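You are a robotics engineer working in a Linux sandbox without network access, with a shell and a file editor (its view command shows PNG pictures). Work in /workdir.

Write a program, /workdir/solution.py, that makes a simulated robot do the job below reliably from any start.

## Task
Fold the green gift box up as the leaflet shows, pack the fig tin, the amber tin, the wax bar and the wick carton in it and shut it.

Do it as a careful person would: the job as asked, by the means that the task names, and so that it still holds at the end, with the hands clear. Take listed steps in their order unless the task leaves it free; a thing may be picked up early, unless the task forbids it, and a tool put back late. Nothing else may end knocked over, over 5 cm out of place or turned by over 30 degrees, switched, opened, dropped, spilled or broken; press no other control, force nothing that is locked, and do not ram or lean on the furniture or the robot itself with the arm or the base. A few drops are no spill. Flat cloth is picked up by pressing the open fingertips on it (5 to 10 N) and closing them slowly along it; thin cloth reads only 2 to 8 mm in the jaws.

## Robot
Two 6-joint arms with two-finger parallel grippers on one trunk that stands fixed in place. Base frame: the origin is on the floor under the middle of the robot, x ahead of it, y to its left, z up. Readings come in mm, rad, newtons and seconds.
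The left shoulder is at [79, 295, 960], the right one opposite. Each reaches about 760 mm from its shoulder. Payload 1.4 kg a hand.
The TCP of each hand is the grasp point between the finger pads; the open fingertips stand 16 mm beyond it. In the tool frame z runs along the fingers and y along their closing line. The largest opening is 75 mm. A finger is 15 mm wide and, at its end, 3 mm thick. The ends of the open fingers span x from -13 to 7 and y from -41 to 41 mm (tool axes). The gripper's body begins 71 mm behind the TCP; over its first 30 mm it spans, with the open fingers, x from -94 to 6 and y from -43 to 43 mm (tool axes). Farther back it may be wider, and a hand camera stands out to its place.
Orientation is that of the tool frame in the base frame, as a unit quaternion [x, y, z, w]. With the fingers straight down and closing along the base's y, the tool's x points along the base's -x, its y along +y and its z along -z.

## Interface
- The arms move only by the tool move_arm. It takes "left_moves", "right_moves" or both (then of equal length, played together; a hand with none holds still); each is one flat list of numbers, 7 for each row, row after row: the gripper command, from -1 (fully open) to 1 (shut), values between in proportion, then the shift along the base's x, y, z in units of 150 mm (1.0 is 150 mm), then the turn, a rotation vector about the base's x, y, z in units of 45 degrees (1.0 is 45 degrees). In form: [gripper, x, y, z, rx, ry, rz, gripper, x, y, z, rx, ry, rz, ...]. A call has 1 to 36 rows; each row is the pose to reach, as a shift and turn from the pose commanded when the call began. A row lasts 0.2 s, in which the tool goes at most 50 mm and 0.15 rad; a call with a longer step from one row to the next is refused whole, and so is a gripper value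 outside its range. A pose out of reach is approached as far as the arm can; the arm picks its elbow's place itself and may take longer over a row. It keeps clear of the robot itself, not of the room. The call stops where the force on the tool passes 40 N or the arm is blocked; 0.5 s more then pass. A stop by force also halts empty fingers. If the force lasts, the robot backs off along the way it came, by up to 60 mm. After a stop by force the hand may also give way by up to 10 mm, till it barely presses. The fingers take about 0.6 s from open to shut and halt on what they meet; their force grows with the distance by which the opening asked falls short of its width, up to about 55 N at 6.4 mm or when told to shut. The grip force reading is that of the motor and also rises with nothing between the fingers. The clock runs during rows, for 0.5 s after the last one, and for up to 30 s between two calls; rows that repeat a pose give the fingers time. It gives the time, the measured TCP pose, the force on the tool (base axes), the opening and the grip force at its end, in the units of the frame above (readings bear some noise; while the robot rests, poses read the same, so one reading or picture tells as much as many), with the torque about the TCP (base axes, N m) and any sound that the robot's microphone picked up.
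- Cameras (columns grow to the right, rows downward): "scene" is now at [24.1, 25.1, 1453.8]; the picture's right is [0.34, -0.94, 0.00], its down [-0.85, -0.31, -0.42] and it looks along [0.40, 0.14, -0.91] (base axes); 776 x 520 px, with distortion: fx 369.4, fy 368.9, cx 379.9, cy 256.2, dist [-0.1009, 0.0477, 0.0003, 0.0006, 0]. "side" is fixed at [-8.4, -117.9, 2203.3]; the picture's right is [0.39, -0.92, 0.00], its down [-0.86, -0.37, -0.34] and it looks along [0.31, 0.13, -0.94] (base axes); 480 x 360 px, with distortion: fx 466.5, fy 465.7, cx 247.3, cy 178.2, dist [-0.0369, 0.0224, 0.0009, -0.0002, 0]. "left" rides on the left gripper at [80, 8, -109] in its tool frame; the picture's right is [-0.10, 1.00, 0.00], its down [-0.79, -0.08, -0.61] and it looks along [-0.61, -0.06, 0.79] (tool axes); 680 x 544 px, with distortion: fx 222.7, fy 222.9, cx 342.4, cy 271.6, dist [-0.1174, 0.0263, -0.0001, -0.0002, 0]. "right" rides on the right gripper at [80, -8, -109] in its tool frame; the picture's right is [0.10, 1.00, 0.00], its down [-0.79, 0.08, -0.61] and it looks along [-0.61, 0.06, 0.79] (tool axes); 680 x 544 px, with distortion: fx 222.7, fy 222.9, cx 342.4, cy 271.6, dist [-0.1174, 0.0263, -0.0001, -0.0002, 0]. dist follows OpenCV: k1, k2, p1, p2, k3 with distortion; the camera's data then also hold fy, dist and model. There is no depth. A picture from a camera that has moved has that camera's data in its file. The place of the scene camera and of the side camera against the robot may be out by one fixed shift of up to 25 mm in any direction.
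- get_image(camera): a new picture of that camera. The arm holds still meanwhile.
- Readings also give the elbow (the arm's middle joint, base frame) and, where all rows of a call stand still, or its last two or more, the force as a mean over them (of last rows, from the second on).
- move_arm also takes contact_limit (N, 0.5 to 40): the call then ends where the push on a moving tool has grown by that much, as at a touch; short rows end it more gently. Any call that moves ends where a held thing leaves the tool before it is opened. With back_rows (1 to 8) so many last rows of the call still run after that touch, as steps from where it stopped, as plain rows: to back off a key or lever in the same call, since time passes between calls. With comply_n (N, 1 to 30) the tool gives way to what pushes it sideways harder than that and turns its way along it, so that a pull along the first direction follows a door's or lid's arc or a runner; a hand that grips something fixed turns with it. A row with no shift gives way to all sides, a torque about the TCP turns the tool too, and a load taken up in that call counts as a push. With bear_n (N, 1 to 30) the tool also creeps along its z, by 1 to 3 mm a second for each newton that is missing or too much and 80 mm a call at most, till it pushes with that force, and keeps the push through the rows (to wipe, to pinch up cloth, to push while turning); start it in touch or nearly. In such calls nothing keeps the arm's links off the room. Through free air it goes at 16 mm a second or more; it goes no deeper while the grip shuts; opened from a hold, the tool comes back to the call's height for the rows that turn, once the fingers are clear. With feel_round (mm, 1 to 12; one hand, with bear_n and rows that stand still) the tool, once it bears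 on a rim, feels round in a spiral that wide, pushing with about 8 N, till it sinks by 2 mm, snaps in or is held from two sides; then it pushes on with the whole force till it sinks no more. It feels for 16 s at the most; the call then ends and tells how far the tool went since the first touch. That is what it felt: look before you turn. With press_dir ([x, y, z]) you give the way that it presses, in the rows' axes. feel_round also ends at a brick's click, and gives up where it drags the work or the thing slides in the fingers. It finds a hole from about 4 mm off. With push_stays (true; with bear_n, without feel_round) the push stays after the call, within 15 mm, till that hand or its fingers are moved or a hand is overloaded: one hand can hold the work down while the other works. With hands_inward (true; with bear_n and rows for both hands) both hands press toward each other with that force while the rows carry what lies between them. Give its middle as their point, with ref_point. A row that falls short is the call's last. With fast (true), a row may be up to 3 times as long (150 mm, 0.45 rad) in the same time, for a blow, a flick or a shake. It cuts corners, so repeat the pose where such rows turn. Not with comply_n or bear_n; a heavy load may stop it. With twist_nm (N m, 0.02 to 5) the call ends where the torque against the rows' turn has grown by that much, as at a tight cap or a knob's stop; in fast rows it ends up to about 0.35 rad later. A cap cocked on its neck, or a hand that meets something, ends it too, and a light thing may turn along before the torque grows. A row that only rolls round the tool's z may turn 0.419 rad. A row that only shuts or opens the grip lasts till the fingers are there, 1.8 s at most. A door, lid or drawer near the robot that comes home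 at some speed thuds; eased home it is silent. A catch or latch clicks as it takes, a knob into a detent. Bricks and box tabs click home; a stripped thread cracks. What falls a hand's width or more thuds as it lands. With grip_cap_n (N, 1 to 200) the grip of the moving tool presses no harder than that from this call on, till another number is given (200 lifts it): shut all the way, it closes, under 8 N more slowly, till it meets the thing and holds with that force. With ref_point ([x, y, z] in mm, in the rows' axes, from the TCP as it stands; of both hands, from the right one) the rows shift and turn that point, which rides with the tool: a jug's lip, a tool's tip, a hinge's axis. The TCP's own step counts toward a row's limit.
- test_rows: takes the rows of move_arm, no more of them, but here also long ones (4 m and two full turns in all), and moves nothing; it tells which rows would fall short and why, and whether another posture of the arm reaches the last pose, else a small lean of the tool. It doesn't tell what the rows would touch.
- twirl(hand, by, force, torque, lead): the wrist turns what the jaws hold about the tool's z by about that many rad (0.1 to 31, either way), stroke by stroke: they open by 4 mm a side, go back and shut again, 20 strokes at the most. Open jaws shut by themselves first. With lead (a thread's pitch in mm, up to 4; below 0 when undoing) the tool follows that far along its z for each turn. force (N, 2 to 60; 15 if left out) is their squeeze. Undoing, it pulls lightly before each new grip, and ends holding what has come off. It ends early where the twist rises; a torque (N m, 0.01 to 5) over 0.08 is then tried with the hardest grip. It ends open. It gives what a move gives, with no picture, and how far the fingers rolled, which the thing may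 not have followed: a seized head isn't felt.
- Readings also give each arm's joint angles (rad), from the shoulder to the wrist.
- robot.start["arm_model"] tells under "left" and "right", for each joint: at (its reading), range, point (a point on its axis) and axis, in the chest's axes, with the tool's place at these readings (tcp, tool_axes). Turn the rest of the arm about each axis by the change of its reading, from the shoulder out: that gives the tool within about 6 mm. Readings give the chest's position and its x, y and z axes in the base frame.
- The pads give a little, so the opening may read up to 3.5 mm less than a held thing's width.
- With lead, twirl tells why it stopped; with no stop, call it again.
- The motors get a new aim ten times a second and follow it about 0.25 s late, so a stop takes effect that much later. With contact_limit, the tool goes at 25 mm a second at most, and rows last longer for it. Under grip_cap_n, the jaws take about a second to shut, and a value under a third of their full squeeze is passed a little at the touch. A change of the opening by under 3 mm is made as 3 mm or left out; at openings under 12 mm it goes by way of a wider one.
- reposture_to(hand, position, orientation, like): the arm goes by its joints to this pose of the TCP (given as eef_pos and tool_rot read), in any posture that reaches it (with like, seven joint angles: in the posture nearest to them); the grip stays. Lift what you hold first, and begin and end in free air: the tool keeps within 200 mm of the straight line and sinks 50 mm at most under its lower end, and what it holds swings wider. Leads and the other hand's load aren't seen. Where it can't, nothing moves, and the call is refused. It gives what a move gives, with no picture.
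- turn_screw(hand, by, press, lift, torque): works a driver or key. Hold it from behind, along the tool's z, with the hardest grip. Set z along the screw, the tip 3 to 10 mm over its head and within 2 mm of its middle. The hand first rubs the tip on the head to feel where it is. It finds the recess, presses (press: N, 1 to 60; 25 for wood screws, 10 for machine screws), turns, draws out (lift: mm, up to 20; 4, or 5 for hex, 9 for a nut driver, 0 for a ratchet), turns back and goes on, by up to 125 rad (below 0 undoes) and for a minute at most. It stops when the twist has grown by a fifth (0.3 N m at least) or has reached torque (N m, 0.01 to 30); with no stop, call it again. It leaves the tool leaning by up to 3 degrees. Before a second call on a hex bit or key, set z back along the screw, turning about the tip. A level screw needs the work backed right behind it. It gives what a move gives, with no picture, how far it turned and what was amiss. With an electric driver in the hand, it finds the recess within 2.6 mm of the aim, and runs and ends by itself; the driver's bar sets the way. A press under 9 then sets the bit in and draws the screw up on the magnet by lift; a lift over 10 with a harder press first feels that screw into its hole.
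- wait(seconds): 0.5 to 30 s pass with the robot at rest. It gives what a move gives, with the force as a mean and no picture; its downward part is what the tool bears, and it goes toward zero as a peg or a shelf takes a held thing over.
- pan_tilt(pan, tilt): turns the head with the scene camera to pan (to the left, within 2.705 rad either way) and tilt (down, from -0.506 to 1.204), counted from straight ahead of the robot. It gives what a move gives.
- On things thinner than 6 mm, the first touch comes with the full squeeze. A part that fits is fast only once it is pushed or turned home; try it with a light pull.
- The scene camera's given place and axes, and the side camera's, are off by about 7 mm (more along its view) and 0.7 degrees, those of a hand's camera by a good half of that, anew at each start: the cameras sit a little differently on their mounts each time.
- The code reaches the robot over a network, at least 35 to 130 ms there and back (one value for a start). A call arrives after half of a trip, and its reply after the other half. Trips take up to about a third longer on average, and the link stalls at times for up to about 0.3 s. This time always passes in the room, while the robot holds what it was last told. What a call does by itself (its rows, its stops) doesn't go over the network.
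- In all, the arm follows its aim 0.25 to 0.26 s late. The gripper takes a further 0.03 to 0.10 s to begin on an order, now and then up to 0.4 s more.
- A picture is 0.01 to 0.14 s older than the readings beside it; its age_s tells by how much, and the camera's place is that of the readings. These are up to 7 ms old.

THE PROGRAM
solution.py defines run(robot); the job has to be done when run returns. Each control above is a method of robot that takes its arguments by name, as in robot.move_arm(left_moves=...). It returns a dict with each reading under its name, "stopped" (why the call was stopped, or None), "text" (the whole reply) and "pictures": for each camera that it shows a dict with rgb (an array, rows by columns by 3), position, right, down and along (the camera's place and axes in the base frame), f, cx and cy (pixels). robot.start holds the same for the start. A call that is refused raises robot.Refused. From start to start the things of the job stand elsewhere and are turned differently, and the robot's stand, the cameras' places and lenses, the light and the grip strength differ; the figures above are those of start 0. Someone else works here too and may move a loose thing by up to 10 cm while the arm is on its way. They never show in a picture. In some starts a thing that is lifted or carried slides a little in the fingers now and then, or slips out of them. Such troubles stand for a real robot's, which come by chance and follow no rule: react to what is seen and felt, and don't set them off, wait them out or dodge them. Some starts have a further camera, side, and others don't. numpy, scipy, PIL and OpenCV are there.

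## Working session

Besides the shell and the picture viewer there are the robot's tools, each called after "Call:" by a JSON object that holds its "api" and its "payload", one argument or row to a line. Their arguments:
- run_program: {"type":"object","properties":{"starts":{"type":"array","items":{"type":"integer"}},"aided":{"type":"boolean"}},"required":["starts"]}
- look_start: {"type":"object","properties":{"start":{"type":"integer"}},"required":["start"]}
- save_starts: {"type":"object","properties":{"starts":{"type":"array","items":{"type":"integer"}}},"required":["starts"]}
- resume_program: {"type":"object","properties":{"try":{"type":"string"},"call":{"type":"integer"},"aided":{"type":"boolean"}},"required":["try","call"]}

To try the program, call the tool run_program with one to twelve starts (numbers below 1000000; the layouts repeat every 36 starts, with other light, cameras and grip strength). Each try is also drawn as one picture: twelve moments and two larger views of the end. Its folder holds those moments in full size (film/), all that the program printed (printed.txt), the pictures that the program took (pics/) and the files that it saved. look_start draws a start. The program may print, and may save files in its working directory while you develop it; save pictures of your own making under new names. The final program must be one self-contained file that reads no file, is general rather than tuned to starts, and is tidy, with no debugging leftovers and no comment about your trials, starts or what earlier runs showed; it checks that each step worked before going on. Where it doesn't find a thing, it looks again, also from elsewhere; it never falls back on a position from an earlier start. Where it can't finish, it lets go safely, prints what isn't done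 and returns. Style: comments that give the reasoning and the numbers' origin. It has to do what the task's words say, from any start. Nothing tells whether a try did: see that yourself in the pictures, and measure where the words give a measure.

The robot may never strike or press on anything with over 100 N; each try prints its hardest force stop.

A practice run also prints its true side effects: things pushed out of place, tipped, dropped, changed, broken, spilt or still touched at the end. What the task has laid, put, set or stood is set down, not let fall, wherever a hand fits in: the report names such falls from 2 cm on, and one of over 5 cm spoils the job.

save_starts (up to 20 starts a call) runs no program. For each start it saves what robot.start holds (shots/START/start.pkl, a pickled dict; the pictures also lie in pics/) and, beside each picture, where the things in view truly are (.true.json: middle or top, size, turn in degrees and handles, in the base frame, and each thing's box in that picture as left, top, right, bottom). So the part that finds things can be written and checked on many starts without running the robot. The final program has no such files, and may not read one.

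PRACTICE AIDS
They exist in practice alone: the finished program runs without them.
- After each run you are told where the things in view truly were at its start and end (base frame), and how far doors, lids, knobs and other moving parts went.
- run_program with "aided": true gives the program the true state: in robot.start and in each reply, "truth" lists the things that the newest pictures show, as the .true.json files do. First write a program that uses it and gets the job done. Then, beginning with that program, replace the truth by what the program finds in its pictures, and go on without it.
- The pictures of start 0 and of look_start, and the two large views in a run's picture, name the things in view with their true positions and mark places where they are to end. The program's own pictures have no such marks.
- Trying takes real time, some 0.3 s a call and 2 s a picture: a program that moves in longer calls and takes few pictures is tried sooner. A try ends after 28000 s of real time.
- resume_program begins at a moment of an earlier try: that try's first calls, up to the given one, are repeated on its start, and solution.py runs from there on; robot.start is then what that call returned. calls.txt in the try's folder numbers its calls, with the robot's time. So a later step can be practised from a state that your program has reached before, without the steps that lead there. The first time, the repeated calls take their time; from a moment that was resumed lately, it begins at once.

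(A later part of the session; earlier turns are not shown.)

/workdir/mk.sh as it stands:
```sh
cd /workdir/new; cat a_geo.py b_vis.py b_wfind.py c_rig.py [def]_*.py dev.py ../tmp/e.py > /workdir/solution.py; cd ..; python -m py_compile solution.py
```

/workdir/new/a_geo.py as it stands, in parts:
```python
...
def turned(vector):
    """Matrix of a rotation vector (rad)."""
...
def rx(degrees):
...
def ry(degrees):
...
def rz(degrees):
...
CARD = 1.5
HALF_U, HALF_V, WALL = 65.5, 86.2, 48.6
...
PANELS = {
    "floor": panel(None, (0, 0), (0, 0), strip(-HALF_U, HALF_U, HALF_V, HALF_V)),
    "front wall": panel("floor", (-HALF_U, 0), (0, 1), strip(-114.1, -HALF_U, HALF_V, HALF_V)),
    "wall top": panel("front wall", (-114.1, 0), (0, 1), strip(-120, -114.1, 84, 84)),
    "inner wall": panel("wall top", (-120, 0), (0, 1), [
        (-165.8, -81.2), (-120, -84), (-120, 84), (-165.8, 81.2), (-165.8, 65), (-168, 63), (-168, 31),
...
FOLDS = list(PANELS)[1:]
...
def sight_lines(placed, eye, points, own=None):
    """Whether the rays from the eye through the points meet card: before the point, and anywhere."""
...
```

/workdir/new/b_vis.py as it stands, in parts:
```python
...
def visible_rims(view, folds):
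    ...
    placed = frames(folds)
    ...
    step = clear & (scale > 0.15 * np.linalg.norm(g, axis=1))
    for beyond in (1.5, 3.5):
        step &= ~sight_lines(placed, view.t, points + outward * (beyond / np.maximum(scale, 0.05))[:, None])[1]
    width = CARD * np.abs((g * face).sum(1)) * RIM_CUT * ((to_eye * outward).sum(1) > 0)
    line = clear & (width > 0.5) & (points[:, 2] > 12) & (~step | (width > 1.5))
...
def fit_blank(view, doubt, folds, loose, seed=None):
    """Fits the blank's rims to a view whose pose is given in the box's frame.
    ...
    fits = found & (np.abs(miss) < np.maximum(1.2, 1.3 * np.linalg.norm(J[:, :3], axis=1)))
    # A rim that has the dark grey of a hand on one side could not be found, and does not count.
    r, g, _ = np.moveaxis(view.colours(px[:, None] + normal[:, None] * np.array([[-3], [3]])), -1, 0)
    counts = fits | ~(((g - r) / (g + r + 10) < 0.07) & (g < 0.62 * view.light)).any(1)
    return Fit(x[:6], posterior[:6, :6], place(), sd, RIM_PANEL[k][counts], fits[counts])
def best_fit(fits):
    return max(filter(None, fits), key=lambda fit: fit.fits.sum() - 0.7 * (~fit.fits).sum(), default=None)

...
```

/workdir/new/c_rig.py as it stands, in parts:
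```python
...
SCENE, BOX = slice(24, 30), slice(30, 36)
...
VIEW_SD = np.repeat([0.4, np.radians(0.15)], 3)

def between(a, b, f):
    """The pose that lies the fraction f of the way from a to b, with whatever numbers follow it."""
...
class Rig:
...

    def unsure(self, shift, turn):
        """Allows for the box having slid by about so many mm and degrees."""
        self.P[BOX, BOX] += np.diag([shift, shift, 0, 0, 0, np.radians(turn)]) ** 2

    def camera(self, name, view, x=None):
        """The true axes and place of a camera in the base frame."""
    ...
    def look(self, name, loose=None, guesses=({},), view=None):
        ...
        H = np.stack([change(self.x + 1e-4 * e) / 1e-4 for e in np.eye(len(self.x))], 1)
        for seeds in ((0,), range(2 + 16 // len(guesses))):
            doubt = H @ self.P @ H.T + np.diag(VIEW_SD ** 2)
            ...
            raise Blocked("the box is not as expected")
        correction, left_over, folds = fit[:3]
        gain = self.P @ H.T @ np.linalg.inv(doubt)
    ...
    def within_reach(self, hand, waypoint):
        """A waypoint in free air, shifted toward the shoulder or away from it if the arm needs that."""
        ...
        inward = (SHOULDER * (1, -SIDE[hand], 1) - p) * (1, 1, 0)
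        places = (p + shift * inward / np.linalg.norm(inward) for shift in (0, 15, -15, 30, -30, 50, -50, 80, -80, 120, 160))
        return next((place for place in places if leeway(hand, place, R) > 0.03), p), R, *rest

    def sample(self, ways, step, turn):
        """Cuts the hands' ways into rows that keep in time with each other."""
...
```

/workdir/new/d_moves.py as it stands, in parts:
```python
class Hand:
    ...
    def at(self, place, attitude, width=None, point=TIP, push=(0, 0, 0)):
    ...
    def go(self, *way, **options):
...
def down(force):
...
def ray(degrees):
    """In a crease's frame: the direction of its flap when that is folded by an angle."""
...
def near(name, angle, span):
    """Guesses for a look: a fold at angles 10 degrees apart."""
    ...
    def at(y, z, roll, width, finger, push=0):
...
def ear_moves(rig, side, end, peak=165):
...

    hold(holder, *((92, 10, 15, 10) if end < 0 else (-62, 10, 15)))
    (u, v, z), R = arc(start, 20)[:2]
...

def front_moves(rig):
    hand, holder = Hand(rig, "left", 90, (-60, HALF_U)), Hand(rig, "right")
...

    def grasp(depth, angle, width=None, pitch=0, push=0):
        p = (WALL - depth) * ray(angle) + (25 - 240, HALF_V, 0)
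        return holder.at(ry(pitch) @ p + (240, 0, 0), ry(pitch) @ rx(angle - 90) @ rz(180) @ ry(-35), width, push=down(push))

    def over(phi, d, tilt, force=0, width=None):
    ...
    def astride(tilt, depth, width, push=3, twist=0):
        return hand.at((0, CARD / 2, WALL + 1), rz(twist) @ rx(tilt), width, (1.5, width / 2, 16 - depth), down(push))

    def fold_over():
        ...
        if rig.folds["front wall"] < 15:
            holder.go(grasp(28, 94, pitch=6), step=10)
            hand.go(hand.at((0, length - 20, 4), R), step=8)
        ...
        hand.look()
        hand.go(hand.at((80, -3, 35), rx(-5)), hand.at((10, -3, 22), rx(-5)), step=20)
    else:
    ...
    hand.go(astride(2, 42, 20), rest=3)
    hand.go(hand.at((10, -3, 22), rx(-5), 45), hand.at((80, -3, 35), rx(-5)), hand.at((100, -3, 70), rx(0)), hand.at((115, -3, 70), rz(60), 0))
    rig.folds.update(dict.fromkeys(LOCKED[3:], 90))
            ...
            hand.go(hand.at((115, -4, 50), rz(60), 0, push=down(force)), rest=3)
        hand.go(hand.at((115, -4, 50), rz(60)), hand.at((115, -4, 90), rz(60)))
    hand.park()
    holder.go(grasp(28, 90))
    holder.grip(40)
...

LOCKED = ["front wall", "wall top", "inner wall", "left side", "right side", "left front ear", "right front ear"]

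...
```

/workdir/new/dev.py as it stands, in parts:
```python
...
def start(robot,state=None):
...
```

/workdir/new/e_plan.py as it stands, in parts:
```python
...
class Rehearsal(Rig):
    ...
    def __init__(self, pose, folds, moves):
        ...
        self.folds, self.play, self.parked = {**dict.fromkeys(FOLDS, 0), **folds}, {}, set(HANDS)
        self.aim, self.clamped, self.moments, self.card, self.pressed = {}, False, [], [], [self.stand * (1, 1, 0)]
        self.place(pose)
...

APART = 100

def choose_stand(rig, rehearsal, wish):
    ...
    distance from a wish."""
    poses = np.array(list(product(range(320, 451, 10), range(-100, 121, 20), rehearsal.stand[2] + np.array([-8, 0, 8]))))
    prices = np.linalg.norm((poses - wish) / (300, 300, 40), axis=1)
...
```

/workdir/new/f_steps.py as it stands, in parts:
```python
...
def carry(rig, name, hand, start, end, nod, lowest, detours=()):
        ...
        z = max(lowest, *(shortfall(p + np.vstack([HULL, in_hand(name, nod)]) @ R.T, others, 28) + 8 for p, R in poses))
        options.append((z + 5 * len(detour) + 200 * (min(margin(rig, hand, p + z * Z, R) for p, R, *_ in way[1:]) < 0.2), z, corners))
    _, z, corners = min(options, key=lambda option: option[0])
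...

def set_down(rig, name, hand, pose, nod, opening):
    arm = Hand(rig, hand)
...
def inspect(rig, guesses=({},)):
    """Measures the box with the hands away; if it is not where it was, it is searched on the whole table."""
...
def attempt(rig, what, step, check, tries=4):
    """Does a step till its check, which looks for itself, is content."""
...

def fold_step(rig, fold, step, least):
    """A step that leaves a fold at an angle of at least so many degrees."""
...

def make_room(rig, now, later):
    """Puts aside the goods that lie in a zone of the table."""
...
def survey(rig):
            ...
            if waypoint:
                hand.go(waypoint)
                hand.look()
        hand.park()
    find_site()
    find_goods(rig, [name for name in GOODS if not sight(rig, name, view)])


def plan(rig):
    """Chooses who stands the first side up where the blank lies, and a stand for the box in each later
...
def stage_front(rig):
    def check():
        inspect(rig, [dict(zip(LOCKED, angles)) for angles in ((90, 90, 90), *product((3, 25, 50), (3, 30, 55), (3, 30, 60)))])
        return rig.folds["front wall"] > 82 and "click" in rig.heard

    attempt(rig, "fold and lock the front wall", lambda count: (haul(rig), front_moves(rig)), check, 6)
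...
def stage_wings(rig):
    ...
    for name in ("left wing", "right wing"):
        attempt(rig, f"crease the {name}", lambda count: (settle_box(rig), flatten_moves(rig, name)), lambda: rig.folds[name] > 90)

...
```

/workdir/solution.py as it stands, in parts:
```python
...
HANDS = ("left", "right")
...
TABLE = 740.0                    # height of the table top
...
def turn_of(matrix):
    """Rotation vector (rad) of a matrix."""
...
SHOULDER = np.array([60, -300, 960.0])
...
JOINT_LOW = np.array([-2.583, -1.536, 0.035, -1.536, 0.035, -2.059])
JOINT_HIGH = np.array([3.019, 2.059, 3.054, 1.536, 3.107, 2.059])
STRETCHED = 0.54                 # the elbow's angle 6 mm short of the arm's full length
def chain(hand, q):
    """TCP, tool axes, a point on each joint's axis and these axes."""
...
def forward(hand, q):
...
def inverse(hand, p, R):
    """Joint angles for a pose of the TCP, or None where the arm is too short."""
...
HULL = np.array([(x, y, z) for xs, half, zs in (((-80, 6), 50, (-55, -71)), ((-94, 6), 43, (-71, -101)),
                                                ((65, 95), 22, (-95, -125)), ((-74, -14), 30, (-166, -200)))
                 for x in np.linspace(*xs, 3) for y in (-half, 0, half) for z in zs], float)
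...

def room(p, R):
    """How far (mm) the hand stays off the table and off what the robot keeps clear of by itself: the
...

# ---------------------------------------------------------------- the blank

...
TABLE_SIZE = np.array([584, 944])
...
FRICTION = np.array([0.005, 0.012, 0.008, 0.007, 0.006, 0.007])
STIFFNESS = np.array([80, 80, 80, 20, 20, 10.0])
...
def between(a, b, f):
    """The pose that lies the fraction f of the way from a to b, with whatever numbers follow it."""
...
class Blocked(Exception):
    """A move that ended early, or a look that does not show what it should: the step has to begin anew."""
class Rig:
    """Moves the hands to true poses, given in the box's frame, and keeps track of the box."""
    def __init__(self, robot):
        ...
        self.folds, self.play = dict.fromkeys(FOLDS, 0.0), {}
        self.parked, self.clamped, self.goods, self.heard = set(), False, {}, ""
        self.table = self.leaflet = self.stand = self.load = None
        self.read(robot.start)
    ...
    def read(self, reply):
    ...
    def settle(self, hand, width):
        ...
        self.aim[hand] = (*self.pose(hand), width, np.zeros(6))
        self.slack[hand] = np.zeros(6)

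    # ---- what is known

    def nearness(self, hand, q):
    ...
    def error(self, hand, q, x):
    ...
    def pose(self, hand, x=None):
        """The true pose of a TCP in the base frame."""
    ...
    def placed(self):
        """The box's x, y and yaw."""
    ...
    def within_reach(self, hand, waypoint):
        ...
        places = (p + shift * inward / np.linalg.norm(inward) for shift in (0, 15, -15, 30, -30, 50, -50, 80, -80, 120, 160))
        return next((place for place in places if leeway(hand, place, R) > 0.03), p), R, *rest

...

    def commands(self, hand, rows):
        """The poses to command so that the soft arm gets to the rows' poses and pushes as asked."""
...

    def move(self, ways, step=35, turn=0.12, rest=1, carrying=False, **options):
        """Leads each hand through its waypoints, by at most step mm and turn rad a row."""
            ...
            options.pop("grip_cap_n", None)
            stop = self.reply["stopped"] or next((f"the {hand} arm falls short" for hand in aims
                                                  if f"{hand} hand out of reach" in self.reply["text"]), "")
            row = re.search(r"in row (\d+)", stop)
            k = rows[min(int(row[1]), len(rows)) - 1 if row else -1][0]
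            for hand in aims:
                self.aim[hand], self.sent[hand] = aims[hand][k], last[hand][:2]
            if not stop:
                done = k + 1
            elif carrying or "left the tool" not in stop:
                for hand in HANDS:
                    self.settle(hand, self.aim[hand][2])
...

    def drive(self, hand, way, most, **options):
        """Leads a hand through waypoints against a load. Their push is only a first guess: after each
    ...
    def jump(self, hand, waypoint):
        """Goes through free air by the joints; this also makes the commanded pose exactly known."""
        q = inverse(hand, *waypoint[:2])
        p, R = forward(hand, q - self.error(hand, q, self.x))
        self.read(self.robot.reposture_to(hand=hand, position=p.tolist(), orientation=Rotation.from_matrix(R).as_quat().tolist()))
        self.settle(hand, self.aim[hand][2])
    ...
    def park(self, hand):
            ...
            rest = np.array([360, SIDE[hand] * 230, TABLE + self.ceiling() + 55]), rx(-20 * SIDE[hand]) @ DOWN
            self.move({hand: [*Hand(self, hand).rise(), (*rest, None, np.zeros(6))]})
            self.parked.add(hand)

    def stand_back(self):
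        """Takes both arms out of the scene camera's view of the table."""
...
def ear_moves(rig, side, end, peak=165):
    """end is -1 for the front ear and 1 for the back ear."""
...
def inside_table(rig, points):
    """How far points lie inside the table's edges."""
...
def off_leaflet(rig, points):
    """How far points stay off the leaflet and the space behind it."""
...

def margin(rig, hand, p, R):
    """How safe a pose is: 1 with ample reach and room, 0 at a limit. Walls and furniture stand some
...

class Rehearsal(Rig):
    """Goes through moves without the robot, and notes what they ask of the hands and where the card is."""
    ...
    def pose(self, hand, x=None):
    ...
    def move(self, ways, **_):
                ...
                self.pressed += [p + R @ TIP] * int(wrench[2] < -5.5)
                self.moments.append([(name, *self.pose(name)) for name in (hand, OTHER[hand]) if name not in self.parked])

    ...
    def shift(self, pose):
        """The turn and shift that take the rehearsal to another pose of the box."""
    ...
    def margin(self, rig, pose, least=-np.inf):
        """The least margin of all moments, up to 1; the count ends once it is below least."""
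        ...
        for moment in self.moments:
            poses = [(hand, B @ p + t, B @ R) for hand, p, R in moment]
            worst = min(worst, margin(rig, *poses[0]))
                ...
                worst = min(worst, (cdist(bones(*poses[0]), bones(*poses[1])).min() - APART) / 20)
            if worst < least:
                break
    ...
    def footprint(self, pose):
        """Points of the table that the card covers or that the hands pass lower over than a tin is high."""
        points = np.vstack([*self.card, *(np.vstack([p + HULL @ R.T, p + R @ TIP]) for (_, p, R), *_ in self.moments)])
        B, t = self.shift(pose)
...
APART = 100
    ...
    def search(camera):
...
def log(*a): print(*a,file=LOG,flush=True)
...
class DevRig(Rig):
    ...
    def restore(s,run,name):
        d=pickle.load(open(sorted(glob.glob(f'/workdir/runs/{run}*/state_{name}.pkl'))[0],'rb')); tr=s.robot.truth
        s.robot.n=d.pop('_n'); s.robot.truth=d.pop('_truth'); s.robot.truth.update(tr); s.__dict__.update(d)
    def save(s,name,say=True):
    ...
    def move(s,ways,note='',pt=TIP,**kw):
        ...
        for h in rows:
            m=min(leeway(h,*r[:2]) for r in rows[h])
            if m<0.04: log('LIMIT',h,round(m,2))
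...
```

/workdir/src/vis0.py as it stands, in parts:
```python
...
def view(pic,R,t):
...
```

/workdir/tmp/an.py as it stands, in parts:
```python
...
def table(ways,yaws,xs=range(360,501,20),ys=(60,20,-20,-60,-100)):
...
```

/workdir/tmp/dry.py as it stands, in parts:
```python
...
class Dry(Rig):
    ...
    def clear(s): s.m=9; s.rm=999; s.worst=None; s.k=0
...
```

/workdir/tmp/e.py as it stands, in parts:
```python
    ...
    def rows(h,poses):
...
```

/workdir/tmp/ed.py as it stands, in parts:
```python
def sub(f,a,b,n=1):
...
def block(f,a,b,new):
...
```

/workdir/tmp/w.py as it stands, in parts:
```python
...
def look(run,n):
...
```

```bash
cd /workdir; cat tmp/ed.py; cat > tmp/p1.py <<'EOF'
import sys; sys.path.insert(0,'tmp'); from ed import *
block('a_geo','def room(p, R):','# ---------------------------------------------------------------- the blank','''def room(hand, q):
    """How far (mm) the hand stays off what the robot keeps clear of by itself, as test_rows shows it:
    the plate that the arms stand on, the shoulders, and (but for the camera) the trunk."""
    p, R = forward(hand, q)
    x, y, z = (p + HULL @ R.T).T
    return min(np.maximum(x - 176, z - 878).min(),
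               np.maximum(np.hypot(x - SHOULDER[0], np.abs(y) + SHOULDER[1]) - 76, z - 1060).min(),
               np.maximum(x - 144, np.abs(y) - 136)[HULL[:, 0] < 50].min())


def bones(hand, q):
    """Points along the forearm, the wrist and the gripper."""
    p, R, points, _ = chain(hand, q)
    joints = points[2], points[3], points[4], p + R @ (-44, 0, -80)
    return np.concatenate([np.linspace(a, b, n) for a, b, n in zip(joints, joints[1:], (10, 4, 4))])


def leeway(q):
    """How far (rad) the nearest joint is from its end; below zero a pose is out of reach."""
    # The last bit of the elbow's bend brings the hand little nearer, and counts half.
    return -9.0 if q is None else min((q - JOINT_LOW).min(), q[2] - STRETCHED, ((JOINT_HIGH - q) * (1, 1, 0.5, 1, 1, 1)).min())


''')
block('c_rig','    def commands(self, hand, rows):','    def move(self','''    def joints(self, hand, p, R, width=None, wrench=np.zeros(6)):
        """The joint angles to ask for so that the soft arm gets to a waypoint and pushes as that says;
        None where it is too short."""
        q = inverse(hand, p, R)
        if q is None:
            return None
        if wrench.any():
            _, _, points, axes = chain(hand, q)
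            q = q + (np.cross(axes, (p - points) / 1000) @ wrench[:3] + axes @ wrench[3:]) / STIFFNESS
        return q - self.error(hand, q, self.x)

    def commands(self, hand, rows):
        """The poses and grips to command for rows; each joint is led by what it trails its command by."""
        joints, out = [self.joints(hand, *row) for row in (self.aim[hand], *rows)], []
        if any(q is None for q in joints):
            raise Blocked(f"the {hand} arm is too short")
        for before, q, row in zip(joints, joints[1:], rows):
            self.slack[hand] = np.clip(self.slack[hand] + 3 * (q - before), -FRICTION, FRICTION)
            out.append((*forward(hand, q + self.slack[hand]), 1 - row[2] / 37.5))
        return out

''')
block('c_rig','''            stop = self.reply["stopped"] or next(''','''            if not stop:''','''            stop = self.reply["stopped"]
            short = re.search(r"(left|right) hand out of reach.*?\\(row (\\d+): ([^;]*); short by ([\\d.]+) mm and ([\\d.]+)", self.reply["text"])
            if short and not stop:
                self.fall_short(short[1], rows[:int(short[2])], aims, float(short[4]), float(short[5]), "other arm" not in short[3])
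                raise Blocked(f"the {short[1]} hand falls short: {short[3]}")
            row = re.search(r"in row (\\d+)", stop or "")
            k = rows[min(int(row[1]), len(rows)) - 1 if row else -1][0]
            for hand in aims:
                self.aim[hand], self.sent[hand] = aims[hand][k], last[hand][:2]
''')
sub('c_rig','''    def drive(self, hand''','''    def fall_short(self, hand, rows, aims, mm, rad, for_good):
        """Notes a call that ended with a hand so far short of the last of these rows. Its command is then
        known only roughly, till it next parks."""
        k, asked = rows[-1]
        before = rows[-2][1][hand] if len(rows) > 1 else self.sent[hand]
        step = max(np.linalg.norm(asked[hand][0] - before[0]), 1), max(np.linalg.norm(turn_of(asked[hand][1] @ before[1].T)), 0.01)
        for name in aims:
            self.aim[name], self.sent[name] = aims[name][k], asked[name][:2]
        self.sent[hand] = (between(self.sent[hand], before, min(1, mm / step[0]))[0], between(self.sent[hand], before, min(1, rad / step[1]))[1])
        self.adrift.add(hand)
        if for_good:
            self.barred[hand].append(self.joints(hand, *self.aim[hand]))

    def drive(self, hand''')
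sub('c_rig','''        self.parked, self.clamped, self.goods, self.heard = set(), False, {}, ""
''','''        self.parked, self.adrift, self.barred = set(), set(), {hand: [] for hand in HANDS}
        self.clamped, self.goods, self.heard = False, {}, ""
''')
sub('c_rig','''        self.slack[hand] = np.zeros(6)

    # ---- what''','''        self.slack[hand] = np.zeros(6)
        self.adrift.discard(hand)

    # ---- what''')
sub('c_rig','''        q = inverse(hand, *waypoint[:2])
        p, R = forward(hand, q - self.error(hand, q, self.x))
''','''        p, R = forward(hand, self.joints(hand, *waypoint[:2]))
''')
sub('c_rig','''(*rest, None, np.zeros(6))]})
''','''(*rest, None, np.zeros(6))]})
            if hand in self.adrift:
                self.jump(hand, rest)
''')
sub('c_rig','if leeway(hand, place, R) > 0.03)','if leeway(self.joints(hand, place, R)) > 0.03)')
block('e_plan','def margin(rig, hand, p, R):','class Rehearsal','''def margin(rig, hand, p, R, *rest):
    """How safe a waypoint is: 1 with ample reach and room, 0 at a limit. Walls and furniture stand some
    100 mm beyond the table's ends and right behind it."""
    q = rig.joints(hand, p, R, *rest)
    if q is None or any(np.abs(q - barred).max() < 0.15 for barred in rig.barred[hand]):
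        return -60
    points = np.vstack([p + HULL @ R.T, p])
    x, y, z = (points - (*rig.table, TABLE)).T
    return min(leeway(q) / 0.15, room(hand, q) / 10, z[:-1].min() / 10, off_leaflet(rig, points) / 25,
               (TABLE_SIZE[0] - x.max()) / 20, (y.min() + 100) / 20, (TABLE_SIZE[1] + 100 - y.max()) / 20)


''')
sub('e_plan','[(name, *self.pose(name)) for name','[(name, *self.aim[name]) for name')
block('e_plan','''            poses = [(hand, B @ p''','''            if worst < least:''','''            ways = [(hand, B @ p + t, B @ R, width, np.r_[B @ wrench[:3], B @ wrench[3:]]) for hand, p, R, width, wrench in moment]
            worst = min(worst, margin(rig, *ways[0]))
            if len(ways) == 2 and worst > -9:
                worst = min(worst, (cdist(*(bones(way[0], rig.joints(*way)) for way in ways)).min() - APART) / 20)
''')
sub('e_plan','for (_, p, R), *_ in self.moments','for (_, p, R, *_), *_ in self.moments')
sub('dev','m=min(leeway(h,*r[:2]) for r in rows[h])','m=min(leeway(s.joints(h,*r)) for r in rows[h])')
sub('dev',"s.__dict__.update(d)","s.__dict__.update(d)")
EOF
python tmp/p1.py; echo "def run(robot): devrun(robot)" > tmp/e.py; sh mk.sh
cat > tmp/t20.py <<'EOF'
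import sys,pickle,glob,re; sys.path.insert(0,'/workdir')
import os; os.chdir('/workdir/tmp')
from solution import *
def load(run,name):
    r=Rig.__new__(Rig); r.adrift=set(); r.barred={h:[] for h in HANDS}; d=pickle.load(open(f'/workdir/runs/{run}/state_{name}.pkl','rb')); r.__dict__.update(d); return r
def at_try(run,what): return load(run,re.search('TRY '+what+r' call (\d+)',open(f'/workdir/runs/{run}/log.txt').read())[1])
EOF
cat > tmp/t34.py <<'EOF'
exec(open('/workdir/tmp/t20.py').read())
def gaps(r,mv):
    h=Rehearsal(r.placed(),r.folds,mv); out=[]
    for i,m in enumerate(h.moments):
        if len(m)==2:
            D=cdist(*(bones(w[0],r.joints(*w)) for w in m)); out.append((round(D.min()),i,*map(int,np.unravel_index(D.argmin(),D.shape))))
    return sorted(out)[:1]
for s in (12,13,15,6,10,11,14,16,18):
    run='112_start%d'%s; print(s,'front',gaps(load(run,'turn'),front_moves),end=' ')
    for side,(e,n) in product(HANDS,((-1,'front'),(1,'back'))):
        print(side[0]+n[0],gaps(at_try(run,f'fold the {side} {n} ear 0'),lambda q:ear_moves(q,side,e))[0],end=' ')
    print('shut',gaps(load(run,'pack'),shut_moves) if s in(6,10,14,16,18) else '')
EOF
python tmp/t34.py
```

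```text
def sub(f,a,b,n=1):
    f='/workdir/new/'+f+'.py'; s=open(f).read(); assert s.count(a)>=1,(f,a); open(f,'w').write(s.replace(a,b) if n==0 else s.replace(a,b,n))
def block(f,a,b,new):
    f='/workdir/new/'+f+'.py'; s=open(f).read(); i=s.index(a); j=s.index(b,i+1) if b else len(s); open(f,'w').write(s[:i]+new+s[j:])
12 front [(114, 50, 16, 17)] lf (145, 23, 12, 6) lb (156, 23, 17, 16) rf (161, 23, 12, 5) rb (146, 23, 17, 15) shut 
13 front [(110, 51, 16, 17)] lf (164, 23, 12, 6) lb (156, 23, 17, 16) rf (160, 23, 12, 6) rb (156, 23, 17, 16) shut 
15 front [(107, 50, 16, 17)] lf (163, 23, 12, 6) lb (152, 23, 17, 16) rf (160, 23, 12, 6) rb (156, 19, 17, 16) shut 
6 front [(130, 50, 16, 17)] lf (160, 23, 12, 6) lb (169, 23, 17, 16) rf (172, 23, 12, 5) rb (157, 23, 17, 15) shut [(201, 48, 17, 17)]
10 front [(123, 51, 16, 17)] lf (185, 23, 13, 6) lb (158, 23, 17, 15) rf (153, 23, 11, 6) rb (170, 23, 17, 16) shut [(205, 16, 15, 17)]
11 front [(116, 51, 16, 17)] lf (171, 23, 12, 6) lb (157, 23, 17, 16) rf (161, 23, 12, 6) rb (161, 23, 17, 16) shut 
14 front [(127, 50, 16, 17)] lf (149, 23, 9, 5) lb (162, 23, 17, 16) rf (175, 23, 12, 6) rb (158, 23, 17, 15) shut [(197, 14, 17, 12)]
16 front [(126, 50, 16, 17)] lf (151, 23, 11, 6) lb (165, 23, 17, 16) rf (182, 23, 13, 6) rb (156, 23, 17, 15) shut [(198, 48, 17, 17)]
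18 front [(115, 51, 15, 17)] lf (143, 23, 11, 6) lb (156, 19, 17, 17) rf (173, 23, 15, 6) rb (153, 23, 17, 15) shut [(190, 48, 17, 17)]
```

```bash
cd /workdir; cat > tmp/p2.py <<'EOF'
import sys; sys.path.insert(0,'tmp'); from ed import *
sub('d_moves','''    def grasp(depth, angle, width=None, pitch=0, push=0):
        p = (WALL - depth) * ray(angle) + (25 - 240, HALF_V, 0)
        return holder.at(ry(pitch) @ p + (240, 0, 0), ry(pitch) @ rx(angle - 90) @ rz(180) @ ry(-35), width, push=down(push))''',
'''    def grasp(depth, angle, width=None, pitch=0, push=0):
        p = (WALL - depth) * ray(angle) + (22 - 240, HALF_V, 0)
        return holder.at(ry(pitch) @ p + (240, 0, 0), ry(pitch) @ rx(angle - 90) @ rz(180) @ ry(-43), width, push=down(push))''')
s=open('new/d_moves.py').read(); i=s.index('def front_moves'); j=s.index('LOCKED = ')
s=s[:i]+s[i:j].replace('grasp(28,','grasp(23,')+s[j:]; open('new/d_moves.py','w').write(s)
sub('d_moves','hand.at((0, CARD / 2, WALL + 1), rz(twist) @ rx(tilt), width,','hand.at((14, CARD / 2, WALL + 1), rz(twist) @ rx(tilt), width,')
sub('d_moves','hand.at((10, -3, 22), rx(-5))','hand.at((20, -3, 22), rx(-5))')
sub('d_moves','hand.at((10, -3, 22), rx(-5), 45)','hand.at((20, -3, 22), rx(-5), 45)')
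sub('d_moves','(-62, 10, 15)','(-80, 5, 17)')
EOF
python tmp/p2.py; sh mk.sh; python tmp/t34.py | cut -c1-140; cat tmp/t10.py | head -20
```

```text
12 front [(131, 51, 15, 17)] lf (145, 23, 12, 6) lb (170, 19, 17, 16) rf (161, 23, 12, 5) rb (160, 23, 17, 15) shut 
13 front [(129, 50, 16, 17)] lf (164, 23, 12, 6) lb (169, 19, 17, 16) rf (160, 23, 12, 6) rb (169, 19, 17, 16) shut 
15 front [(126, 50, 16, 17)] lf (163, 23, 12, 6) lb (165, 19, 17, 16) rf (160, 23, 12, 6) rb (169, 19, 17, 16) shut 
6 front [(148, 50, 16, 17)] lf (160, 23, 12, 6) lb (182, 23, 17, 16) rf (172, 23, 12, 5) rb (170, 23, 17, 15) shut [(201, 48, 17, 17)]
10 front [(140, 51, 16, 17)] lf (185, 23, 13, 6) lb (170, 23, 17, 15) rf (153, 23, 11, 6) rb (183, 23, 17, 16) shut [(205, 16, 15, 17)]
11 front [(135, 51, 16, 17)] lf (171, 23, 12, 6) lb (170, 19, 17, 16) rf (161, 23, 12, 6) rb (174, 23, 17, 16) shut 
14 front [(144, 51, 15, 17)] lf (149, 23, 9, 5) lb (175, 23, 17, 16) rf (175, 23, 12, 6) rb (170, 23, 17, 15) shut [(197, 14, 17, 12)]
16 front [(144, 51, 15, 17)] lf (151, 23, 11, 6) lb (178, 19, 17, 16) rf (182, 23, 13, 6) rb (168, 23, 17, 15) shut [(198, 48, 17, 17)]
18 front [(133, 51, 15, 17)] lf (143, 23, 11, 6) lb (169, 19, 17, 17) rf (173, 23, 15, 6) rb (167, 23, 17, 15) shut [(190, 48, 17, 17)]
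exec(open('/workdir/tmp/lib.py').read())
import time
LAY=pickle.load(open('tmp/layouts.pkl','rb'))
def fake(i):
    box,lf,tb,goods=LAY[i]; r=Rehearsal((*box[:2],wrap(box[2]+90)-90),{},lambda r:0)
    if not(200<lf[0]-tb[0]<450 and 480<lf[1]-tb[1]<620):
        if tb[1]<-600 or lf[1]-tb[1]<700 and lf[1]-tb[1]>620: tb=np.array([tb[0],lf[1]-550])
        else: lf=np.array([tb[0]+360,tb[1]+550,0])
    r.table,r.leaflet,r.goods,r.margins=tb,lf,{k:np.array(v) for k,v in goods.items()},{}; return r
for i in map(int,sys.argv[1:]):
    r=fake(i); t0=time.time(); first,stands,zones=plan(r); t1=time.time()
    print(i,r.table,first[0][0],*(w[0][0]+'%s'%np.array(w[1:]) for w in first[1:]),*('%.1f'%r.margins[n] for n in r.margins),'%.0fs'%(t1-t0),end=' ')
    for st in list(zones):
        now=zones.pop(st); later=np.vstack([now,*zones.values()])
        for n in GOODS:
            if clearance(n,r.goods[n],now)<4:
                try: h,yaw,nod,pose=plan_aside(r,n,now,later); r.goods[n]=pose; print('|'+st[:2],n[:2],nod,pose[:2],'%.0f/%.0f'%(clearance(n,pose,now),clearance(n,pose,later)),end='')
                except Unfinished as e: print('|FAIL',st,n,end='')
        r.place(stands[st])
    print(' %.0fs'%(time.time()-t1),flush=True)
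```

```bash
cd /workdir; cat > tmp/p3.py <<'EOF'
import sys; sys.path.insert(0,'tmp'); from ed import *
sub('d_moves','rz(twist) @ rx(tilt), width,','rz(twist) @ rx(tilt) @ ry(6), width,')
sub('e_plan','APART = 100','APART = 105')
sub('c_rig','''        places = (p + shift * inward / np.linalg.norm(inward) for shift in (0, 15, -15, 30, -30, 50, -50, 80, -80, 120, 160))
        return next((place for place in places if leeway(self.joints(hand, place, R)) > 0.03), p), R, *rest
''','''        for shift in (0, 15, -15, 30, -30, 50, -50, 80, -80, 120, 160):
            place = p + shift * inward / np.linalg.norm(inward)
            q = self.joints(hand, place, R)
            if leeway(q) > 0.03 and room(hand, q) > 0:
                return place, R, *rest
        return waypoint
''')
block('f_steps','''        options.append((z + 5 * len(detour)''','def set_down','''        way = [over(rig, start, min(z, 55), start[2], nod), *(rig.within_reach(hand, over(rig, pose, z, pose[2], nod)) for pose in corners)]
        risk = sum(np.clip(1 - margin(rig, hand, *row), 0, 2) for row in rig.sample({hand: way}, 25, 0.12)[hand])
        options.append((z + 5 * len(detour) + 40 * risk, way))
    rig.move({hand: min(options, key=lambda option: option[0])[1]}, step=25, carrying=True)


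''')
sub('b_vis','''    for beyond in (1.5, 3.5):
        step &= ~sight_lines(placed, view.t, points + outward * (beyond / np.maximum(scale, 0.05))[:, None])[1]
''','''    # The table has to show for 3.5 pixels beyond a rim, and for more than the width of the blank's dark slits.
    for beyond in (1.5 / np.maximum(scale, 0.05), 3.5 / np.maximum(scale, 0.05), np.full(len(scale), 6)):
        step &= ~sight_lines(placed, view.t, points + outward * beyond[:, None])[1]
''')
sub('b_vis','''    # A rim that has the dark grey of a hand on one side could not be found, and does not count.''','''    # A rim that has the dark grey of a hand or the glare of the window on one side could not be found,
    # and does not count.''')
sub('b_vis','''    counts = fits | ~(((g - r) / (g + r + 10) < 0.07) & (g < 0.62 * view.light)).any(1)''','''    counts = fits | ~(((g - r) / (g + r + 10) < 0.07) & ((g < 0.62 * view.light) | (g > 235))).any(1)''')
block('f_steps','def fold_step(','def make_room','''def measure(rig, fold):
    """The angle of a fold, whatever it may be. The panel that it hangs on may have moved too, and a side
    bends its ears back on the table."""
    parent, ears = PANELS[fold][0], [name for name in FOLDS if "ear" in name and PANELS[name][0] == fold]
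    rig.play[fold], moved = 2, {parent: rig.folds[parent]} if parent in rig.play else {}
    inspect(rig, [{**guess, **moved, **dict.fromkeys(ears, bent)} for guess in near(fold, 50, 50) for bent in ((-32, -18, -4) if ears else (0,))])
    return rig.folds[fold]


def fold_step(rig, fold, step, least):
    """A step that leaves a fold at an angle of at least so many degrees."""
    attempt(rig, f"fold the {fold}", step, lambda: measure(rig, fold) > least)


''')
sub('f_steps','lambda: rig.folds[name] > 90)','lambda: rig.folds[name] > 88 or measure(rig, name) > 85)')
EOF
python tmp/p3.py; sh mk.sh; cat tmp/w.py | head -20; cat > tmp/t35.py <<'EOF'
import sys; sys.argv=['',sys.argv[1]]
exec(open('/workdir/tmp/v.py').read().split("if __name__")[0])
old=[];new=[]
for l in open(d+'/log.txt'):
    m=re.match(r'   look (\d+) (\w) (RAISED)? ?(\d+)/(\d+)',l)
    if m and int(m[4])/int(m[5])<0.8:
        v,L=look(int(m[1])); v.R,v.t=turned(L[7][0][3:])@v.R,v.t+L[7][0][:3]
        if L[0]!='scene':
            pass
        f=fit_blank(v,np.diag(VIEW_SD**2),L[7][1],{}); print(m[1],m[2],'%.2f>%.2f'%(int(m[4])/int(m[5]),f.fits.mean()),end=' | ')
print()
EOF
for s in 17 6 10; do python tmp/t35.py 112_start$s; done
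```

```text
# w.py run n run n ... : draws the rim points of looks: green fits, red misses
exec(open('/workdir/tmp/lib.py').read())
def look(run,n):
    d=rundir(run); pics=[f for f in sorted(glob.glob(d+'/pics/*.png')) if '/000_' not in f]
    L=pickle.load(open(d+'/look_%03d.pkl'%n,'rb')); calls=[l for l in open(d+'/calls.txt') if 'get_image' in l]
    k=[int(l.split()[0].rstrip(':')) for l in calls]; k=k[len(k)-len(pics):]; v=View(loadpic(pics[k.index(L[1])])); v.given=v.R,v.t; v.R,v.t=L[2:4]
    if L[7]: v.R,v.t=turned(L[7][0][3:])@v.R,v.t+L[7][0][:3]
    return v,L
if __name__=='__main__':
  ims=[]
  for run,n in zip(sys.argv[1::2],map(int,sys.argv[2::2])):
    v,L=look(run,n); folds=L[7][1] if L[7] else L[5]
    k,flat,normal,line=visible_rims(v,folds); px=v.project(rim_points(frames(folds),flat,RIM_PANEL[k]))
    found,off=find_rims(v,px,normal,line,np.full(len(k),2.6)); ok=found&(abs(off)<1.2)
    im=np.clip(v.rgb*min(2.5,170/v.light),0,255).astype(np.uint8).copy()
    for p,o in zip(px,ok): cv2.circle(im,tuple(int(x) for x in p),1,(0,255,255) if o else (255,0,0),-1)
    ims.append(cv2.resize(im[::-1,::-1] if L[0]!='scene' else im[:,48:728],(680,544)))
  cv2.imwrite('tmp/a.png',np.hstack(ims)[...,::-1])
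6 l 0.78>0.98 | 10 l 0.78>0.96 | 12 l 0.77>0.96 | 21 r 0.60>0.97 | 
10 l 0.78>0.97 | 12 l 0.76>0.98 | 19 r 0.79>0.94 | 21 r 0.79>0.96 | 25 l 0.69>0.95 | 75 r 0.76>0.93 | 84 r 0.71>0.87 | 113 s 0.79>0.86 | 230 l 0.79>0.78 | 234 r 0.70>0.88 | 244 s 0.78>0.79 | 246 r 0.62>0.73 | 251 s 0.77>0.77 | 257 r 0.62>0.70 | 262 s 0.78>0.77 | 264 l 0.79>0.81 | 268 r 0.65>0.73 | 274 r 0.74>0.79 | 276 s 0.78>0.79 | 307 r 0.67>0.69 | 318 r 0.77>0.76 | 320 r 0.79>0.80 | 331 l 0.77>0.77 | 340 r 0.79>0.79 | 383 l 0.76>0.68 | 395 l 0.72>0.54 | 404 l 0.77>0.77 | 408 r 0.73>0.79 | 
12 l 0.75>0.93 | 19 r 0.79>0.96 | 25 l 0.69>0.95 | 58 r 0.75>0.92 | 211 l 0.76>0.76 | 229 r 0.77>0.77 | 350 l 0.78>0.78 | 362 l 0.78>0.78 | 
```

```bash
cd /workdir; cat > tmp/p4.py <<'EOF'
import sys; sys.path.insert(0,'tmp'); from ed import *
block('c_rig','''        for seeds in ((0,), range(2 + 16''','''        correction, left_over, folds = fit[:3]''','''
        def search(P, loose, seeds):
            doubt = H @ P @ H.T + np.diag(VIEW_SD ** 2)
            return P, doubt, best_fit(fit_blank(view, doubt, {**self.folds, **guess}, loose, seed) for guess in guesses for seed in seeds)

        found = search(self.P, loose, [0])
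        self.last = view, found[2]
        if found[2] is None:
            return None
        # A right fit finds 70 to 100 % of the rims that are in the open, a wrong one mostly under 60 %.
        # Where few are found, the box may have slid, and is searched farther round.
        if found[2].fits.mean() < 0.75:
            wider = search(self.P + slid(10, 4), {fold: max(sd, 6) for fold, sd in loose.items()}, range(2 + 16 // len(guesses)))
            if wider[2] and wider[2].fits.mean() > max(found[2].fits.mean(), 0.55) + 0.08:
                found = wider
        self.last = view, found[2]
        if found[2].fits.mean() < 0.58:
            raise Blocked("the box is not as expected")
        self.P, doubt, fit = found
''')
block('c_rig','''    def unsure(self''','''    def camera(''','''    def unsure(self, shift, turn):
        self.P = self.P + slid(shift, turn)

''')
sub('c_rig','''def between(a, b, f):''','''def slid(shift, turn):
    """The filter's added doubt once the box may have slid by about so many mm and degrees."""
    return np.diag(np.r_[np.zeros(BOX.start), shift, shift, 0, 0, 0, np.radians(turn)] ** 2)


def between(a, b, f):''')
sub('b_vis','''    return max(filter(None, fits), key=''','''    return max((fit for fit in fits if fit and len(fit.fits) >= 40), key=''')
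sub('f_steps','''        return rig.folds["front wall"] > 82 and "click" in rig.heard
''','''        # The wall springs back to some 50 degrees unless the inner wall is caught, which is hard to see from above.
        if rig.folds["front wall"] > 75:
            rig.folds.update(zip(LOCKED, (90, 82, 97)))
        return rig.folds["front wall"] > 75 and rig.locked
''')
sub('d_moves','''hand.at((115, -4, 90), rz(60)))
''','''hand.at((115, -4, 90), rz(60)))
        rig.locked = "click" in rig.heard
''')
sub('c_rig','self.clamped, self.goods, self.heard = False, {}, ""','self.clamped, self.locked, self.goods, self.heard = False, False, {}, ""')
sub('e_plan','self.aim, self.clamped, self.moments, self.card, self.pressed = {}, False, [], [], [self.stand * (1, 1, 0)]','self.aim, self.clamped, self.heard = {}, False, ""\n        self.moments, self.card, self.pressed = [], [], [self.stand * (1, 1, 0)]')
sub('f_steps','''                hand.go(waypoint)
                hand.look()
''','''                try:
                    hand.go(waypoint)
                    hand.look()
                except Blocked:
                    inspect(rig)
''')
EOF
python tmp/p4.py; sh mk.sh; cat > tmp/t36.py <<'EOF'
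exec(open('/workdir/tmp/t20.py').read())
import time
for run in sys.argv[1:]:
    r=load(run,'survey'); r.margins={}; t0=time.time(); first,stands,zones=plan(r)
    print(run[4:],r.table,first[0][0],*(w[0][0]+'%s'%np.array(w[1:]) for w in first[1:]),*('%s%.1f'%(stands[n],r.margins[n]) for n in r.margins),'%.0fs'%(time.time()-t0),flush=True)
EOF
(python tmp/t36.py 112_start{6,10,11,12,13} 109_start{0,1} > tmp/o1.txt 2>&1 &  python tmp/t36.py 112_start{14,15,16,18} 109_start{2,7,8,9} > tmp/o2.txt 2>&1; wait); cat tmp/o1.txt tmp/o2.txt
```

```text
start6 [240 -364] l l[ 0 15] l[0 0 0] [459 46 -7]1.0 [400 0 0]1.0 [380 20 -88]1.0 [370 0 -122]1.0 [350 -20 -48]1.0 [370 0 -88]1.0 [330 40 -88]0.9 2s
start10 [272 -284] l l[0 0] l[  0   0 -70] [455 73 13]1.0 [400 0 0]1.0 [380 100 -88]1.0 [370 0 -122]1.0 [330 20 -48]0.7 [370 0 -88]1.0 [320 80 -80]-0.3 5s
start11 [184 -296] r l[0 0] r[0 0 0] [364 70 -12]1.0 [380 20 0]1.0 [380 100 -88]1.0 [370 0 -122]1.0 [340 20 -48]1.0 [370 0 -88]1.0 [320 80 -80]0.3 5s
start12 [188 -408] r r[0 0] r[0 0 0] [300 3 9]1.0 [400 0 0]0.8 [380 20 -88]1.0 [370 0 -122]1.0 [350 0 -48]1.0 [370 0 -88]1.0 [370 20 -88]1.0 2s
start13 [184 -400] l l[0 0] l[0 0 0] [383 -27 2]1.0 [390 0 0]0.9 [380 20 -88]1.0 [370 0 -122]1.0 [350 0 -48]1.0 [370 0 -88]1.0 [360 20 -88]1.0 1s
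start0 [272 -340] r l[0 0] r[0 0 0] [460 71 -49]1.0 [400 0 0]1.0 [380 60 -88]1.0 [370 0 -122]1.0 [350 -20 -48]1.0 [370 0 -88]1.0 [320 60 -80]0.7 4s
start1 [340 -316] r l[180  15] l[180   0 160] [512 133 -179]1.0 [420 0 0]0.0 [440 80 -88]1.0 [370 0 -122]1.0 [350 0 -48]1.0 [370 0 -88]1.0 [380 40 -80]-0.6 5s
start14 [204 -460] r r[0 0] r[0 0 0] [354 -104 19]1.0 [390 -40 0]0.2 [380 20 -88]1.0 [370 0 -122]1.0 [350 -20 -48]1.0 [370 0 -88]1.0 [350 20 -88]1.0 3s
start15 [180 -348] l l[0 0] l[0 0 0] [322 51 2]1.0 [380 0 0]1.0 [380 40 -88]1.0 [370 0 -122]1.0 [360 0 -48]1.0 [370 0 -88]1.0 [320 60 -88]1.0 2s
start16 [136 -364] r r[0 0] r[0 0 0] [295 -6 14]1.0 [380 -40 0]0.2 [360 20 -88]1.0 [370 0 -122]1.0 [350 0 -48]1.0 [370 0 -88]1.0 [340 40 -88]1.0 6s
start18 [228 -360] l l[0 0] l[0 0 0] [374 69 -4]0.8 [380 -40 0]0.9 [380 40 -88]1.0 [370 0 -122]1.0 [370 0 -48]1.0 [370 0 -88]1.0 [350 40 -88]1.0 6s
start2 [272 -452] r r[0 0] r[ 0 15  0] [448 -45 19]0.6 [390 0 0]1.0 [380 20 -88]1.0 [370 0 -122]1.0 [350 -20 -48]1.0 [370 0 -88]1.0 [360 20 -88]1.0 1s
start7 [196 -368] l l[0 0] l[0 0 0] [327 43 3]1.0 [400 0 0]1.0 [380 20 -88]1.0 [370 0 -122]1.0 [350 -20 -48]1.0 [370 0 -88]1.0 [340 40 -80]1.0 1s
start8 [196 -508] r r[0 0] r[0 0 0] [395 -120 -12]1.0 [380 -40 -8]-0.7 [380 20 -88]1.0 [370 0 -122]1.0 [350 -20 -48]1.0 [370 0 -88]1.0 [360 20 -88]1.0 4s
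start9 [188 -388] r r[0 0] r[0 0 0] [312 -8 13]1.0 [390 -40 0]0.2 [380 20 -88]1.0 [370 0 -122]1.0 [350 -20 -48]1.0 [370 0 -88]1.0 [350 20 -88]1.0 7s
```

```bash
cd /workdir; cat > tmp/t37.py <<'EOF'
exec(open('/workdir/tmp/t20.py').read())
import solution as S
keep={}
oc=S.choose_stand
def cs(rig,reh,wish):
    p=oc(rig,reh,wish); keep[len(keep)]=reh,p; return p
S.choose_stand=cs
def terms(rig,hand,p,R,*rest):
    q=rig.joints(hand,p,R,*rest)
    if q is None: return {'far':-60}
    points=np.vstack([p+HULL@R.T,p]); x,y,z=(points-(*rig.table,TABLE)).T
    j=np.argmin(np.minimum(q-JOINT_LOW,(JOINT_HIGH-q)*(1,1,.5,1,1,1)))
    return {'lee%d'%(j+1):leeway(q)/.15,'room':room(hand,q)/10,'low':z[:-1].min()/10,'leaf':off_leaflet(rig,points)/25,'back':(TABLE_SIZE[0]-x.max())/20,'end':(y.min()+100)/20}
for a in sys.argv[1:]:
    run,k=a.split(':'); keep.clear(); r=load(run,'survey'); r.margins={}; plan(r); reh,pose=keep[int(k)]; B,t=reh.shift(pose)
    L=[(off_leaflet(r,np.vstack(reh.card)@B.T+t)/20,'cardleaf'),(inside_table(r,reh.pressed@B.T+t).min()/8,'pressed')]
    for i,m in enumerate(reh.moments):
        ws=[(h,B@p+t,B@R,w,np.r_[B@f[:3],B@f[3:]]) for h,p,R,w,f in m]
        L+=[(v,n,i,ws[0][0][0],str(ws[0][1])) for n,v in terms(r,*ws[0]).items()]
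        if len(ws)==2: L.append(((cdist(*(bones(w[0],r.joints(*w)) for w in ws)).min()-APART)/20,'apart',i))
    seen=set(); print(a,r.leaflet,pose,len(reh.moments),end=': ')
    for l in sorted(L,key=lambda l:l[0]):
        key=(l[1],l[2]//25 if len(l)>2 else 0)
        if key not in seen and l[0]<0.8: seen.add(key); print('%.1f'%l[0],*l[1:],end='; ')
    print()
EOF
python tmp/t37.py 112_start10:5 112_start11:5 109_start1:5 109_start1:0 109_start8:0 112_start14:0 112_start16:0 109_start9:0
```

```text
112_start10:5 [676 288 2] [320 80 -80] 102: -0.3 lee4 1 r [420 -68 821]; -0.2 end 49 r [374 -232 882]; 
112_start11:5 [480 264 -2] [320 80 -80] 102: 0.3 lee4 1 r [420 -68 821]; 0.4 end 49 r [374 -232 882]; 
109_start1:5 [724 252 -2] [380 40 -80] 102: -0.6 end 49 r [434 -272 882]; -0.2 lee4 1 r [480 -108 821]; 0.1 pressed; 
109_start1:0 [724 252 -2] [420 0 0] 156: 0.0 pressed; 0.7 lee4 10 l [422 89 768]; 0.7 lee4 138 r [523 -77 777]; 0.8 lee4 82 l [523 77 777]; 
109_start8:0 [556 44 -4] [380 -40 -8] 156: -0.7 cardleaf; -0.5 room 107 r [260 -128 777]; 0.2 leaf 80 l [499 40 777]; 0.4 lee4 82 l [493 22 777]; 0.7 room 75 r [301 -39 755]; 
112_start14:0 [556 88 -2] [390 -40 0] 156: 0.2 cardleaf; 0.2 lee4 10 l [392 49 768]; 0.5 leaf 80 l [496 56 777]; 0.6 room 107 r [284 -144 777]; 
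112_start16:0 [464 200 -12] [380 -40 0] 156: 0.2 leaf 76 l [469 93 835]; 0.2 room 108 r [272 -135 777]; 0.4 leaf 19 l [382 112 754]; 0.5 room 51 l [274 64 777]; 0.6 lee4 10 l [382 49 768]; 
109_start9:0 [516 180 -4] [390 -40 0] 156: 0.2 leaf 77 l [479 93 777]; 
```

```bash
cd /workdir; python - <<'EOF'
import sys; sys.path.insert(0,'tmp'); from ed import *
sub('e_plan','range(320, 451, 10), range(-100, 121, 20), rehearsal.stand[2] + np.array([-8, 0, 8])','range(300, 471, 10), range(-140, 141, 20), rehearsal.stand[2] + np.arange(-24, 25, 6)')
EOF
sh mk.sh; (python tmp/t36.py 112_start{10,11,12} 109_start{0,1} > tmp/o1.txt 2>&1 &  python tmp/t36.py 112_start{14,16,18} 109_start{8,9} > tmp/o2.txt 2>&1; wait); cat tmp/o1.txt tmp/o2.txt
```

```text
start10 [272 -284] l l[0 0] l[  0   0 -70] [455 73 13]1.0 [400 0 0]1.0 [380 100 -88]1.0 [370 0 -122]1.0 [330 20 -48]0.7 [370 0 -88]1.0 [320 80 -82]-0.3 10s
start11 [184 -296] r l[0 0] r[0 0 0] [364 70 -12]1.0 [380 20 0]1.0 [380 100 -88]1.0 [370 0 -122]1.0 [340 20 -48]1.0 [370 0 -88]1.0 [310 80 -82]0.3 10s
start12 [188 -408] r r[0 0] r[0 0 0] [300 3 9]1.0 [400 0 0]0.8 [380 20 -88]1.0 [370 0 -122]1.0 [350 0 -48]1.0 [370 0 -88]1.0 [370 20 -88]1.0 3s
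start0 [272 -340] r l[0 0] r[0 0 0] [460 71 -49]1.0 [390 20 0]1.0 [380 60 -88]1.0 [370 0 -122]1.0 [350 -20 -48]1.0 [370 0 -88]1.0 [340 40 -76]0.8 5s
start1 [340 -316] r l[180  15] l[180   0 160] [512 133 -179]1.0 [420 0 0]0.0 [440 80 -88]1.0 [370 0 -122]1.0 [350 0 -48]1.0 [370 0 -88]1.0 [360 40 -70]0.2 10s
start14 [204 -460] r r[0 0] r[0 0 0] [354 -104 19]1.0 [390 -40 0]0.2 [380 20 -88]1.0 [370 0 -122]1.0 [350 -20 -48]1.0 [370 0 -88]1.0 [350 20 -88]1.0 8s
start16 [136 -364] r r[0 0] r[0 0 0] [295 -6 14]1.0 [380 -40 0]0.2 [360 20 -88]1.0 [370 0 -122]1.0 [350 0 -48]1.0 [370 0 -88]1.0 [340 40 -88]1.0 13s
start18 [228 -360] l l[0 0] l[0 0 0] [374 69 -4]0.8 [390 -60 6]1.0 [380 40 -88]1.0 [370 0 -122]1.0 [370 0 -48]1.0 [370 0 -88]1.0 [350 40 -88]1.0 7s
start8 [196 -508] r r[0 0] r[0 0 0] [395 -120 -12]1.0 [380 -60 -6]-0.2 [380 20 -88]1.0 [370 0 -122]1.0 [350 -20 -48]1.0 [370 0 -88]1.0 [360 20 -88]1.0 9s
start9 [188 -388] r r[0 0] r[0 0 0] [312 -8 13]1.0 [390 -40 0]0.2 [380 20 -88]1.0 [370 0 -122]1.0 [350 -20 -48]1.0 [370 0 -88]1.0 [350 20 -88]1.0 18s
```

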